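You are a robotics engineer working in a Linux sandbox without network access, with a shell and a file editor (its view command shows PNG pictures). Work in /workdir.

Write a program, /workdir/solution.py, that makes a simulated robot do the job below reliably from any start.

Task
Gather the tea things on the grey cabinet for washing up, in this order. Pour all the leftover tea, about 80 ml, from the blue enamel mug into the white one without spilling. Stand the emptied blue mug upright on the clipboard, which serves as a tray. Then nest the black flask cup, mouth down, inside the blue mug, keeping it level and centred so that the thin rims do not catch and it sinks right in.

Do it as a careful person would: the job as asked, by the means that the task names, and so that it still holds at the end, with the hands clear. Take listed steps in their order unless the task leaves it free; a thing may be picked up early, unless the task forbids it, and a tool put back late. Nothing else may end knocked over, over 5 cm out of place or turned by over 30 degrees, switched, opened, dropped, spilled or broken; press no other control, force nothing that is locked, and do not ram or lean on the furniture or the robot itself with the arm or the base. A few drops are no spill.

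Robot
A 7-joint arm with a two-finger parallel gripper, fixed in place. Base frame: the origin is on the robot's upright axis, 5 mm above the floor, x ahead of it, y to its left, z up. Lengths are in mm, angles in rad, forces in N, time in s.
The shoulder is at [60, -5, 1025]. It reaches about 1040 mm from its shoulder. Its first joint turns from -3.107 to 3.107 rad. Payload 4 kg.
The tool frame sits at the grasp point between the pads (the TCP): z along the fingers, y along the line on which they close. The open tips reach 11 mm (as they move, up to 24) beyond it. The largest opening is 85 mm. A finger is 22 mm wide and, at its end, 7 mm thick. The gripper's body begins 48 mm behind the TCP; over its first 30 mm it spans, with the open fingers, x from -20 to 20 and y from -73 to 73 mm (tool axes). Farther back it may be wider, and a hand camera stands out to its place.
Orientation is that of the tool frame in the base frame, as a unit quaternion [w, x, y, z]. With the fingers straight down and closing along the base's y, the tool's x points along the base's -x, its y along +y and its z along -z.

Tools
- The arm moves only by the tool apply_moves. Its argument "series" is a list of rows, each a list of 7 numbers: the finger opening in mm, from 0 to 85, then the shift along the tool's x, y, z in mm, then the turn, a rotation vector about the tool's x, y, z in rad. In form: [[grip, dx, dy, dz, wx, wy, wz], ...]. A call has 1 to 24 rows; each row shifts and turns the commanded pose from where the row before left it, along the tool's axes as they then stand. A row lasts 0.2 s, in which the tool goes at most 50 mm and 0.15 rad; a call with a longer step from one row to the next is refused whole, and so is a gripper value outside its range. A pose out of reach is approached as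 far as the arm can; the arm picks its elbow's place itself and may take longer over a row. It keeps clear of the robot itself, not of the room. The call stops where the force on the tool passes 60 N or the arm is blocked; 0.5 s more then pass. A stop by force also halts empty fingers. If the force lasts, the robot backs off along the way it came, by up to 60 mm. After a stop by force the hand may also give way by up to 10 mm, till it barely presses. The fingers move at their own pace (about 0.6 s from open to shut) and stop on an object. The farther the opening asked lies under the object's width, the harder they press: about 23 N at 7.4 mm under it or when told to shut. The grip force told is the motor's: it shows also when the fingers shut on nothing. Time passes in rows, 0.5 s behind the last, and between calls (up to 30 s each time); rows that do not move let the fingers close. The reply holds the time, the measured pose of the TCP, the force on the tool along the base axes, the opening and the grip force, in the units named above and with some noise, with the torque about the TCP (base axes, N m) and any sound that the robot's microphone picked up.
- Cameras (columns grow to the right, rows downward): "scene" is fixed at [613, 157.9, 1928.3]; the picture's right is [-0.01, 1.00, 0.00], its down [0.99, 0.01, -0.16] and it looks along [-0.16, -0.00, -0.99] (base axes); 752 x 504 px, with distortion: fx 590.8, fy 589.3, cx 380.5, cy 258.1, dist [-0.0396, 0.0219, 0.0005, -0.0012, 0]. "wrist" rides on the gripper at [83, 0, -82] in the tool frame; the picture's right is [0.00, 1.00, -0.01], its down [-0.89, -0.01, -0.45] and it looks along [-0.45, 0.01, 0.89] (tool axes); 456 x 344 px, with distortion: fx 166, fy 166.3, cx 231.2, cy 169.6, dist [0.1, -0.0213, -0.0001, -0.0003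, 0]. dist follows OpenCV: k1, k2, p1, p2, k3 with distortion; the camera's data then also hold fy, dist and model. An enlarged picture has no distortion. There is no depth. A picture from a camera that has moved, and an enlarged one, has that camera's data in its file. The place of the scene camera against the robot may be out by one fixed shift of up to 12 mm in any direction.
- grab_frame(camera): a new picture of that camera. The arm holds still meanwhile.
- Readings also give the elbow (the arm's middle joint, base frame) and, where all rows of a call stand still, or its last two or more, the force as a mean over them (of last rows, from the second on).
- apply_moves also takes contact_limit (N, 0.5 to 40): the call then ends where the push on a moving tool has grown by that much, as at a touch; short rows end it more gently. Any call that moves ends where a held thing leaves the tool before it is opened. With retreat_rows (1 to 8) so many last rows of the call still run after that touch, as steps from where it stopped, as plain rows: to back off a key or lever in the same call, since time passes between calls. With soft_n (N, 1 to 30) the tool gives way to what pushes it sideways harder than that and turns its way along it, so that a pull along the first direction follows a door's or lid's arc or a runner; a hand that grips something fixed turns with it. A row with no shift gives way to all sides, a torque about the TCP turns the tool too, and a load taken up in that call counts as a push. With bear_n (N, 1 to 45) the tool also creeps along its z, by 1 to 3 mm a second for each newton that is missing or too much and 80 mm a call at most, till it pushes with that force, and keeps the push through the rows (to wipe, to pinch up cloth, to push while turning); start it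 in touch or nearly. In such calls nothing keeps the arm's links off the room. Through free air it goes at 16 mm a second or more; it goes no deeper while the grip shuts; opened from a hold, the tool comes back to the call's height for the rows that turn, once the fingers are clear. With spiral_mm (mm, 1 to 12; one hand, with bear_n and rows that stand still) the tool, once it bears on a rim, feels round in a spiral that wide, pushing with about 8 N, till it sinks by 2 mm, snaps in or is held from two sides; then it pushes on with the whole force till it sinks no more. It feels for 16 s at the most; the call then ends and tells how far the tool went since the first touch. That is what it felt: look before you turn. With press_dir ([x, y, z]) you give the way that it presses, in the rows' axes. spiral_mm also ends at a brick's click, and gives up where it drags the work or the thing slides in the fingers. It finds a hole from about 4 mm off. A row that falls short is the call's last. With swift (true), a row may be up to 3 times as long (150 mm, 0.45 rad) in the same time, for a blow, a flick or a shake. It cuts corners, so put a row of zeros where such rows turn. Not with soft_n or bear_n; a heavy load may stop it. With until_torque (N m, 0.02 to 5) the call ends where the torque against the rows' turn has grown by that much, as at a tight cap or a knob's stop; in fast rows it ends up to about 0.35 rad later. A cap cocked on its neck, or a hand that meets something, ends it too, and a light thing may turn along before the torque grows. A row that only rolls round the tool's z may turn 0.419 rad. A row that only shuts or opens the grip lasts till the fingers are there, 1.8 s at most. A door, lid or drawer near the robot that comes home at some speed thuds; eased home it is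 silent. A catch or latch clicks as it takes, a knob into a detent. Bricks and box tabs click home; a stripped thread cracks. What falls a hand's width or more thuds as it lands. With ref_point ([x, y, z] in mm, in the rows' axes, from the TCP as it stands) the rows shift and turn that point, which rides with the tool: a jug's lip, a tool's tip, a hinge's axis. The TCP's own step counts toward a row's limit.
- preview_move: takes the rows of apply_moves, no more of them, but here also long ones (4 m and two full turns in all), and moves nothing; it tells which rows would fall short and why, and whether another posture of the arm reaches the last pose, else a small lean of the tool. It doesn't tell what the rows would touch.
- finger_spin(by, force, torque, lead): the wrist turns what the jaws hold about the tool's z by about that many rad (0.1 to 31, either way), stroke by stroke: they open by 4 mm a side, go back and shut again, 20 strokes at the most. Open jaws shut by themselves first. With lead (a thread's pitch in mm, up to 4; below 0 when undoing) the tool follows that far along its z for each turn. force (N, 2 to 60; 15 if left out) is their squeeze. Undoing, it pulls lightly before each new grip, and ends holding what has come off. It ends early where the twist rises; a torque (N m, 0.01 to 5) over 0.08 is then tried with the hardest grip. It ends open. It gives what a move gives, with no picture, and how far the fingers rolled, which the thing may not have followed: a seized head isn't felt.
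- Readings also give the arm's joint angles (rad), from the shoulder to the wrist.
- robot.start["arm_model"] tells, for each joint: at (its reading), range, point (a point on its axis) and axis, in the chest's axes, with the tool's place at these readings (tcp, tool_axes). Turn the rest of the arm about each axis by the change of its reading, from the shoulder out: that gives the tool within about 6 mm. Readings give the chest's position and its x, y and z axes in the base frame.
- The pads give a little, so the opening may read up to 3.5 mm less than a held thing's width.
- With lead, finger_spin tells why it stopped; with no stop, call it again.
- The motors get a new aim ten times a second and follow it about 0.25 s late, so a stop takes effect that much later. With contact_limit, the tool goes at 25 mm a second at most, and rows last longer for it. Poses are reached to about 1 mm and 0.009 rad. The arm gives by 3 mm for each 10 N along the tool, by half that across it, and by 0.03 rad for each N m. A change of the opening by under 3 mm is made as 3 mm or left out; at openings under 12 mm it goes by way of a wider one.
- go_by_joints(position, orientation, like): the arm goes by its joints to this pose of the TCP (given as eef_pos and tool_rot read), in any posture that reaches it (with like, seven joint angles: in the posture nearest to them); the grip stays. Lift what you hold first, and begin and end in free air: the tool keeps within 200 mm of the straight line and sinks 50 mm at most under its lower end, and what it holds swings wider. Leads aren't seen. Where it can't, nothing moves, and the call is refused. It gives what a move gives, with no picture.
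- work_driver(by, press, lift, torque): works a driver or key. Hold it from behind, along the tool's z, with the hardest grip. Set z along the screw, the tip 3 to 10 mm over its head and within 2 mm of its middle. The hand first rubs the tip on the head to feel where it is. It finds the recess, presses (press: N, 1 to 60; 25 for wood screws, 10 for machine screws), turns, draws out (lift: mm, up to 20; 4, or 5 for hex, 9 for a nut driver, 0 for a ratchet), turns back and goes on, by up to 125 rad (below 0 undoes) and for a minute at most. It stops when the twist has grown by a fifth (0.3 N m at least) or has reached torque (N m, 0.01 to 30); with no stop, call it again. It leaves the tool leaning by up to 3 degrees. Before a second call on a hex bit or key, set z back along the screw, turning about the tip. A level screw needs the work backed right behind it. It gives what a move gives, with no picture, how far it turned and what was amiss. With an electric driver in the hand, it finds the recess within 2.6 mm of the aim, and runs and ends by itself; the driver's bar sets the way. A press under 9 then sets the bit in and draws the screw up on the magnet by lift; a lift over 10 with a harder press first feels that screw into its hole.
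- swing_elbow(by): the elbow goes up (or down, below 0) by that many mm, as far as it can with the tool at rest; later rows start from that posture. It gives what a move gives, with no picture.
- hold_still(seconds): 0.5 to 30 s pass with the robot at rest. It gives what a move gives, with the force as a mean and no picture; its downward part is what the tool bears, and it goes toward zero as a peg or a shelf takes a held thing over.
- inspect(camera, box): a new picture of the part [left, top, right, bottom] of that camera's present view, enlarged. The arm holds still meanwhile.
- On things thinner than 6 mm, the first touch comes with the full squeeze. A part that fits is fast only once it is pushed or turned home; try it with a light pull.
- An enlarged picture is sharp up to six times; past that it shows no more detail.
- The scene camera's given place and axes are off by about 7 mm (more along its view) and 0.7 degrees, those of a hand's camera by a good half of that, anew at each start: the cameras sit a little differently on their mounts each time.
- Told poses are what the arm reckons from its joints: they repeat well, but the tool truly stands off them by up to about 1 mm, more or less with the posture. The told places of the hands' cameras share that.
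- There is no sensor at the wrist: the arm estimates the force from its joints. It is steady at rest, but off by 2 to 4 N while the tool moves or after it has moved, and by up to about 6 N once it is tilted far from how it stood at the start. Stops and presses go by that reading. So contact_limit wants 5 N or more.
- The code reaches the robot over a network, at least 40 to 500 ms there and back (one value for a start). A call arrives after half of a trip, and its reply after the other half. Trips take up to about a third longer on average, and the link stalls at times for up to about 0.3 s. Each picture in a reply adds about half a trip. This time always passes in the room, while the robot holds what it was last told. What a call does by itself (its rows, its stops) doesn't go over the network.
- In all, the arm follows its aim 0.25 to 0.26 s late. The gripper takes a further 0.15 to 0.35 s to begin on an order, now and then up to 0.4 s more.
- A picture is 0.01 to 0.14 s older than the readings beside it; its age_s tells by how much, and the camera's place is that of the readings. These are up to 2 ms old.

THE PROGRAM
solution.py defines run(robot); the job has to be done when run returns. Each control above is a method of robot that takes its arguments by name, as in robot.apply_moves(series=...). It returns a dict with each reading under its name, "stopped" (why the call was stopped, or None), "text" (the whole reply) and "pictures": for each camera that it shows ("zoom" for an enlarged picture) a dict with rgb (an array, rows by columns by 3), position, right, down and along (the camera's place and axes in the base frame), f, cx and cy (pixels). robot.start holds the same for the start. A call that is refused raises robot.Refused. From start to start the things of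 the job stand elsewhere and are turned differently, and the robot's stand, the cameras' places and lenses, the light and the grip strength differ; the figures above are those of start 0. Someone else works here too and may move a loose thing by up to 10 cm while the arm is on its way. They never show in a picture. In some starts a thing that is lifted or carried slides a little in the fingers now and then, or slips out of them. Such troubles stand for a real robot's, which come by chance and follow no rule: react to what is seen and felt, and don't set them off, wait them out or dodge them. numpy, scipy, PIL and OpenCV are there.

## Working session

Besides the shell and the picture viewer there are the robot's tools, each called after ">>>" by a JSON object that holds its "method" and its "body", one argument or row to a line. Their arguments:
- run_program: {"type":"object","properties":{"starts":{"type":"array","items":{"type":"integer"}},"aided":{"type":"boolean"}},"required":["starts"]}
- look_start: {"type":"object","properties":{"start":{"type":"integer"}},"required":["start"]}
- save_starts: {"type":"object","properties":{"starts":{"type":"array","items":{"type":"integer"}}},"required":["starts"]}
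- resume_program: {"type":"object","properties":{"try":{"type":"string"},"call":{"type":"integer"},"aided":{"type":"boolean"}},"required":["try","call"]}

Start 0 reads:
time_s: 0.0
eef_pos: [365.9, -87.7, 1186.6]
tool_rot: [0.0, -0.001, 1.0, -0.001]
wrist_force: [0.0, 0.0, 0.0]
moment: [0.0, 0.0, 0.0]
width: 85.2
gripper_force: 0.1
joint angles: [0.024, 0.01, 0.312, 1.398, -0.002, 1.733, -2.852]
elbow: [67.1, -5.9, 1446.0]
chest position: [-0.1, 0.1, 1024.7]
chest axes: [[1.0, -0.0004, 0.0], [0.0004, 1.0, 0.0], [0.0, 0.0, 1.0]]
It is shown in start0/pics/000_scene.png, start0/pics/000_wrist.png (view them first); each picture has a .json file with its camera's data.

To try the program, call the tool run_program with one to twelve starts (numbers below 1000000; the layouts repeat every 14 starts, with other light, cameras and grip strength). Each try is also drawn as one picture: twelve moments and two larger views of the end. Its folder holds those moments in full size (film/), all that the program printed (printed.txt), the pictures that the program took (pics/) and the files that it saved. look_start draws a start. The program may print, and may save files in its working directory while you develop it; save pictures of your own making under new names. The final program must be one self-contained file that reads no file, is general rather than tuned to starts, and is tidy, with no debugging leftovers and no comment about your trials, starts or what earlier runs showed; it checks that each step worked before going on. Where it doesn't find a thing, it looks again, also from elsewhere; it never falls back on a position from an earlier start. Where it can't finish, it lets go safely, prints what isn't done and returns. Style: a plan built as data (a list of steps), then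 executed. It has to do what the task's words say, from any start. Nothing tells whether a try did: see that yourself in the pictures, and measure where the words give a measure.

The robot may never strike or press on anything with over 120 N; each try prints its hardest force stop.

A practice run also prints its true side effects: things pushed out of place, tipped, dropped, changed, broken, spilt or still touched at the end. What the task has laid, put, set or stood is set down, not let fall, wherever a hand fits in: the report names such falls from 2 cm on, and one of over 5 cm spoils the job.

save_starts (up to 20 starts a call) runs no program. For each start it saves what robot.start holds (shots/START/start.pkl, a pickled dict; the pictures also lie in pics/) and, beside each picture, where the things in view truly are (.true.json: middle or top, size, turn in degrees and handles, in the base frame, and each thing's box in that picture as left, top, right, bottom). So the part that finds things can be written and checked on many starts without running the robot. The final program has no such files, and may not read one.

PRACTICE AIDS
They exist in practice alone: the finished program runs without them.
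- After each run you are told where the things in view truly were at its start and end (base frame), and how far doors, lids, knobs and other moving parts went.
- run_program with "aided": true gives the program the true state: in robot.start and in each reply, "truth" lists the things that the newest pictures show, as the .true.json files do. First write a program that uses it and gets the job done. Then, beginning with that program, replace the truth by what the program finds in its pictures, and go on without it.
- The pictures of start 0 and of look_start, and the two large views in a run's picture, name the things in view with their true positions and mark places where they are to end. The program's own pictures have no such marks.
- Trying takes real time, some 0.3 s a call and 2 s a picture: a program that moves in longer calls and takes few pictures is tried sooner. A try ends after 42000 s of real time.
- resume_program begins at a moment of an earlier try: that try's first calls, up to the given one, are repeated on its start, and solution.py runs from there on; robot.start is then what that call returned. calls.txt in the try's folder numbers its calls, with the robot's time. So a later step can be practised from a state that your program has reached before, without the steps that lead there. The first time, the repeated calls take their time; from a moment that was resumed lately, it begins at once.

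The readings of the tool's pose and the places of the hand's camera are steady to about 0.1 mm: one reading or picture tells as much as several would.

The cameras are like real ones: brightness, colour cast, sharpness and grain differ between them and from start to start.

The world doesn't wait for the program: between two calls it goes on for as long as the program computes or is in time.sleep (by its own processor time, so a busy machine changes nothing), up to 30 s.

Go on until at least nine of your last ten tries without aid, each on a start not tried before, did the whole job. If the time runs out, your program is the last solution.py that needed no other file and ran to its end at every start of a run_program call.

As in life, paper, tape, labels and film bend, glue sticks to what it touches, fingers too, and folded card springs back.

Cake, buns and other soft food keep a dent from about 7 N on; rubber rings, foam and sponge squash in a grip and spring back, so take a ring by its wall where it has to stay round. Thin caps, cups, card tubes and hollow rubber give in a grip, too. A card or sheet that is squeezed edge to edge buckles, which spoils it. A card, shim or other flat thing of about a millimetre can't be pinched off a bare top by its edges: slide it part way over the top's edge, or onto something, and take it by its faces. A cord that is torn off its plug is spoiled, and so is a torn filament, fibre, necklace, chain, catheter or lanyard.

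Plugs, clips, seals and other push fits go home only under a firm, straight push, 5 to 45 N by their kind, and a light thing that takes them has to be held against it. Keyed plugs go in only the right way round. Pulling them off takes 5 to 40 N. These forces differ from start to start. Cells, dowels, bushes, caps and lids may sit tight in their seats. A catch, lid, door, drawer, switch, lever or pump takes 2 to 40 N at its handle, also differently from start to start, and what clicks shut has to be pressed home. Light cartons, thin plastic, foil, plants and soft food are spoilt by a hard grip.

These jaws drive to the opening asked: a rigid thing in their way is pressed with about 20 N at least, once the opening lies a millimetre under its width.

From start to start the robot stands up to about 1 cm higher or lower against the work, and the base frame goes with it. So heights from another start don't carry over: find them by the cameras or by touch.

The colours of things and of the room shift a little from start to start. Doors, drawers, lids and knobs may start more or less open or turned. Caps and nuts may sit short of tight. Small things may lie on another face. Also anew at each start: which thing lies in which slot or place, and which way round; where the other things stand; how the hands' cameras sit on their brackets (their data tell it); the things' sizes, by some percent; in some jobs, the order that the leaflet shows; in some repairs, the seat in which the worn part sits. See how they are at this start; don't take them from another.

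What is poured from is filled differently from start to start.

```bash
cd /workdir && ls -laR . | head -50 && cat start0/pics/*.json; nproc; python3 -V
```

```text
.:
total 16
drwxr-xr-x  4 agent agent 4096 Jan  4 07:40 .
drwxr-xr-x 22 root  root  4096 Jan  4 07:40 ..
drwxr-xr-x  2 agent agent 4096 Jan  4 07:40 pics
drwxr-xr-x  3 agent agent 4096 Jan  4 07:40 start0

./pics:
total 8
drwxr-xr-x 2 agent agent 4096 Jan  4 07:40 .
drwxr-xr-x 4 agent agent 4096 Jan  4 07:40 ..

./start0:
total 12
drwxr-xr-x 3 agent agent 4096 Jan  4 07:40 .
drwxr-xr-x 4 agent agent 4096 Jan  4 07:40 ..
drwxr-xr-x 2 agent agent 4096 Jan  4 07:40 pics

./start0/pics:
total 688
drwxr-xr-x 2 agent agent   4096 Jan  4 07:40 .
drwxr-xr-x 3 agent agent   4096 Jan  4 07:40 ..
-rw-r--r-- 1 agent agent    272 Jan  1  1970 000_scene.json
-rw-r--r-- 1 agent agent 464134 Jan  1  1970 000_scene.png
-rw-r--r-- 1 agent agent    274 Jan  1  1970 000_wrist.json
-rw-r--r-- 1 agent agent 219633 Jan  1  1970 000_wrist.png
{"position": [613.0, 157.9, 1928.3], "right": [-0.0078, 1.0, 0.0], "down": [0.9873, 0.0077, -0.1584], "along": [-0.1584, -0.0012, -0.9874], "f": 590.8, "cx": 380.5, "cy": 258.1, "fy": 589.3, "dist": [-0.0396, 0.0219, 0.0005, -0.0012, 0], "model": "radial", "age_s": 0.045}{"position": [283.4, -87.4, 1269.5], "right": [-0.0017, 0.9999, 0.0128], "down": [0.8927, -0.0042, 0.4507], "along": [0.4507, 0.0123, -0.8926], "f": 166.0, "cx": 231.2, "cy": 169.6, "fy": 166.3, "dist": [0.1, -0.0213, -0.0001, -0.0003, 0], "model": "radial", "age_s": 0.029}2
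Python 3.13.15
```

View /workdir/start0/pics/000_scene.png

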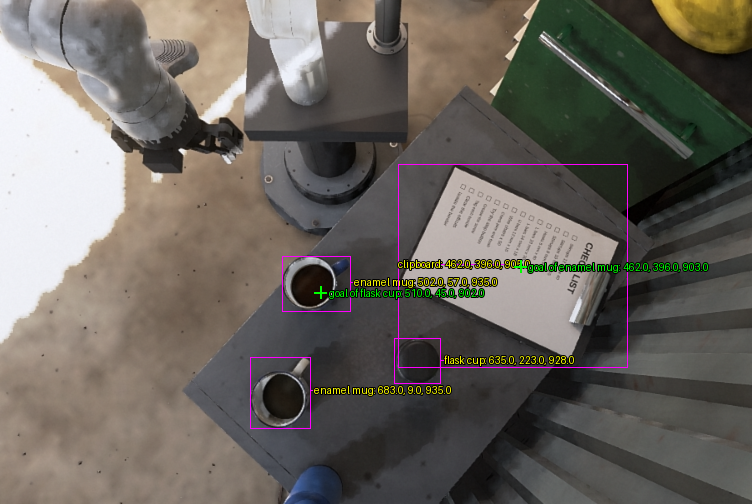

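View /workdir/start0/pics/000_wrist.png

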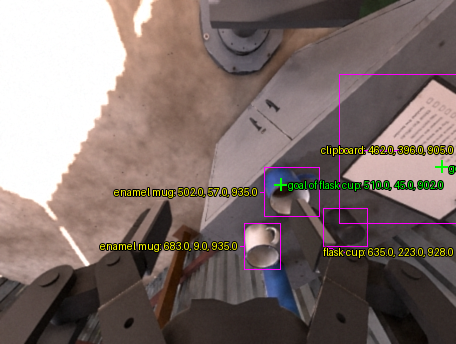

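>>> {"method": "save_starts", "body": {
  "starts": [0,1,2,3,4,5,6,7,8,9,10,11,12,13,14,15,16,17,18,19]
}}

```text
shots/0: start.pkl, pics/000_scene.true.json, pics/000_wrist.true.json
shots/1: start.pkl, pics/000_scene.true.json, pics/000_wrist.true.json
shots/2: start.pkl, pics/000_scene.true.json, pics/000_wrist.true.json
shots/3: start.pkl, pics/000_scene.true.json, pics/000_wrist.true.json
shots/4: start.pkl, pics/000_scene.true.json, pics/000_wrist.true.json
shots/5: start.pkl, pics/000_scene.true.json, pics/000_wrist.true.json
shots/6: start.pkl, pics/000_scene.true.json, pics/000_wrist.true.json
shots/7: start.pkl, pics/000_scene.true.json, pics/000_wrist.true.json
shots/8: start.pkl, pics/000_scene.true.json, pics/000_wrist.true.json
shots/9: start.pkl, pics/000_scene.true.json, pics/000_wrist.true.json
shots/10: start.pkl, pics/000_scene.true.json, pics/000_wrist.true.json
shots/11: start.pkl, pics/000_scene.true.json, pics/000_wrist.true.json
shots/12: start.pkl, pics/000_scene.true.json, pics/000_wrist.true.json
shots/13: start.pkl, pics/000_scene.true.json, pics/000_wrist.true.json
shots/14: start.pkl, pics/000_scene.true.json, pics/000_wrist.true.json
shots/15: start.pkl, pics/000_scene.true.json, pics/000_wrist.true.json
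shots/16: start.pkl, pics/000_scene.true.json, pics/000_wrist.true.json
shots/17: start.pkl, pics/000_scene.true.json, pics/000_wrist.true.json
shots/18: start.pkl, pics/000_scene.true.json, pics/000_wrist.true.json
shots/19: start.pkl, pics/000_scene.true.json, pics/000_wrist.true.json
```

```bash
cd /workdir && ls shots/0 shots/0/pics; cat shots/0/pics/*.true.json; python3 -c "
import pickle
s=pickle.load(open('shots/0/start.pkl','rb'))
for k,v in s.items():
    if k=='pictures':
        for c,p in v.items():
            print(c,{a:(b if a!='rgb' else (b.shape,b.dtype)) for a,b in p.items()})
    else: print(k,repr(v))
"; pip list 2>/dev/null
```

```text
shots/0:
pics
start.pkl

shots/0/pics:
000_scene.json
000_scene.png
000_scene.true.json
000_wrist.json
000_wrist.png
000_wrist.true.json
{"time_s": 0.0, "things": [{"name": "enamel mug", "centre": [502.0, 57.0, 935.0], "size": [118.0, 86.0, 80.0], "yaw": 122.0, "tilt": 0, "foot_top_z": [895.0, 975.0], "handles": [[472.0, 106.0, 946.0]], "box": [282, 256, 350, 311]}, {"name": "enamel mug", "centre": [683.0, 9.0, 935.0], "size": [118.0, 86.0, 80.0], "yaw": 147.0, "tilt": 0, "foot_top_z": [895.0, 975.0], "handles": [[635.0, 40.0, 946.0]], "box": [250, 357, 310, 428]}, {"name": "clipboard", "centre": [462.0, 396.0, 905.0], "size": [246.0, 345.0, 19.0], "yaw": -25.0, "tilt": 0, "foot_top_z": [895.0, 915.0], "box": [398, 164, 627, 367]}, {"name": "flask cup", "centre": [635.0, 223.0, 928.0], "size": [74.0, 72.0, 66.0], "yaw": -171.0, "tilt": 0, "foot_top_z": [895.0, 962.0], "box": [394, 338, 440, 383]}]}{"time_s": 0.0, "things": [{"name": "enamel mug", "centre": [502.0, 57.0, 935.0], "size": [118.0, 86.0, 80.0], "yaw": 122.0, "tilt": 0, "foot_top_z": [895.0, 975.0], "handles": [[472.0, 106.0, 946.0]], "box": [264, 167, 319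, 216]}, {"name": "enamel mug", "centre": [683.0, 9.0, 935.0], "size": [118.0, 86.0, 80.0], "yaw": 147.0, "tilt": 0, "foot_top_z": [895.0, 975.0], "handles": [[635.0, 40.0, 946.0]], "box": [244, 223, 280, 269]}, {"name": "clipboard", "centre": [462.0, 396.0, 905.0], "size": [246.0, 345.0, 19.0], "yaw": -25.0, "tilt": 0, "foot_top_z": [895.0, 915.0], "box": [339, 74, 471, 223]}, {"name": "flask cup", "centre": [635.0, 223.0, 928.0], "size": [74.0, 72.0, 66.0], "yaw": -171.0, "tilt": 0, "foot_top_z": [895.0, 962.0], "box": [323, 208, 367, 246]}]}stopped None
text 'time_s: 0.0\neef_pos: [365.9, -87.7, 1186.6]\ntool_rot: [0.0, -0.001, 1.0, -0.001]\nwrist_force: [0.0, 0.0, 0.0]\nmoment: [0.0, 0.0, 0.0]\nwidth: 85.2\ngripper_force: 0.1\njoint angles: [0.024, 0.01, 0.312, 1.398, -0.002, 1.733, -2.852]\nelbow: [67.1, -5.9, 1446.0]\nchest position: [-0.1, 0.1, 1024.7]\nchest axes: [[1.0, -0.0004, 0.0], [0.0004, 1.0, 0.0], [0.0, 0.0, 1.0]]'
time_s 0.0
eef_pos [365.9, -87.7, 1186.6]
tool_rot [0.0, -0.001, 1.0, -0.001]
wrist_force [0.0, 0.0, 0.0]
moment [0.0, 0.0, 0.0]
width 85.2
gripper_force 0.1
joint angles [0.024, 0.01, 0.312, 1.398, -0.002, 1.733, -2.852]
elbow [67.1, -5.9, 1446.0]
chest position [-0.1, 0.1, 1024.7]
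chest axes [[1.0, -0.0004, 0.0], [0.0004, 1.0, 0.0], [0.0, 0.0, 1.0]]
scene {'position': array([ 613. ,  157.9, 1928.3]), 'right': array([-0.0078,  1.    ,  0.    ]), 'down': array([ 0.9873,  0.0077, -0.1584]), 'along': array([-0.1584, -0.0012, -0.9874]), 'f': 590.8, 'cx': 380.5, 'cy': 258.1, 'fy': 589.3, 'dist': array([-0.0396,  0.0219,  0.0005, -0.0012,  0.    ]), 'model': 'radial', 'age_s': 0.045, 'rgb': ((504, 752, 3), dtype('uint8'))}
wrist {'position': array([ 283.4,  -87.4, 1269.5]), 'right': array([-0.0017,  0.9999,  0.0128]), 'down': array([ 0.8927, -0.0042,  0.4507]), 'along': array([ 0.4507,  0.0123, -0.8926]), 'f': 166.0, 'cx': 231.2, 'cy': 169.6, 'fy': 166.3, 'dist': array([ 0.1   , -0.0213, -0.0001, -0.0003,  0.    ]), 'model': 'radial', 'age_s': 0.029, 'rgb': ((344, 456, 3), dtype('uint8'))}
arm_model {'at': [0.02513, 0.01117, 0.31311, 1.39853, -0.00175, 1.73276, -2.851], 'range': [[-3.05433, 3.05433], [-2.19911, 2.19911], [-3.05433, 3.05433], [0.03491, 2.53073], [-3.05433, 3.05433], [-2.04204, 2.04204], [-3.05433, 3.05433]], 'point': [[60.0, 0.0, -128.4], [60.1, -5.4, 0.0], [62.6, -11.7, 210.4], [66.8, -5.5, 420.7], [265.9, -57.7, 454.3], [366.2, -87.2, 471.3], [366.1, -87.3, 303.9]], 'axis': [[0.0, 0.0, 1.0], [-0.0251, 0.9997, 0.0], [-0.0111, -0.0003, -0.9999], [0.284, 0.9588, -0.0034], [-0.9465, 0.2798, -0.161], [0.2837, 0.9589, -0.0017], [0.0006, 0.0016, 1.0]], 'slides': [False, False, False, False, False, False, False], 'tcp': [366.0, -87.5, 161.8], 'tool_axes': [[-1.0, -0.0029, 0.0006], [-0.0029, 1.0, -0.0016], [-0.0006, -0.0016, -1.0]]}
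```

```bash
cd /workdir && mkdir -p tmp && python3 -c "
from PIL import Image
for k,(a,b) in enumerate([(0,6),(6,12),(12,18)]):
    W=Image.new('RGB',(752*2,504*3))
    for i in range(a,b):
        W.paste(Image.open(f'shots/{i}/pics/000_scene.png'),((i-a)%2*752,(i-a)//2*504))
    W.save(f'tmp/sheet{k}.png')
"
```

```text
(no output)
```

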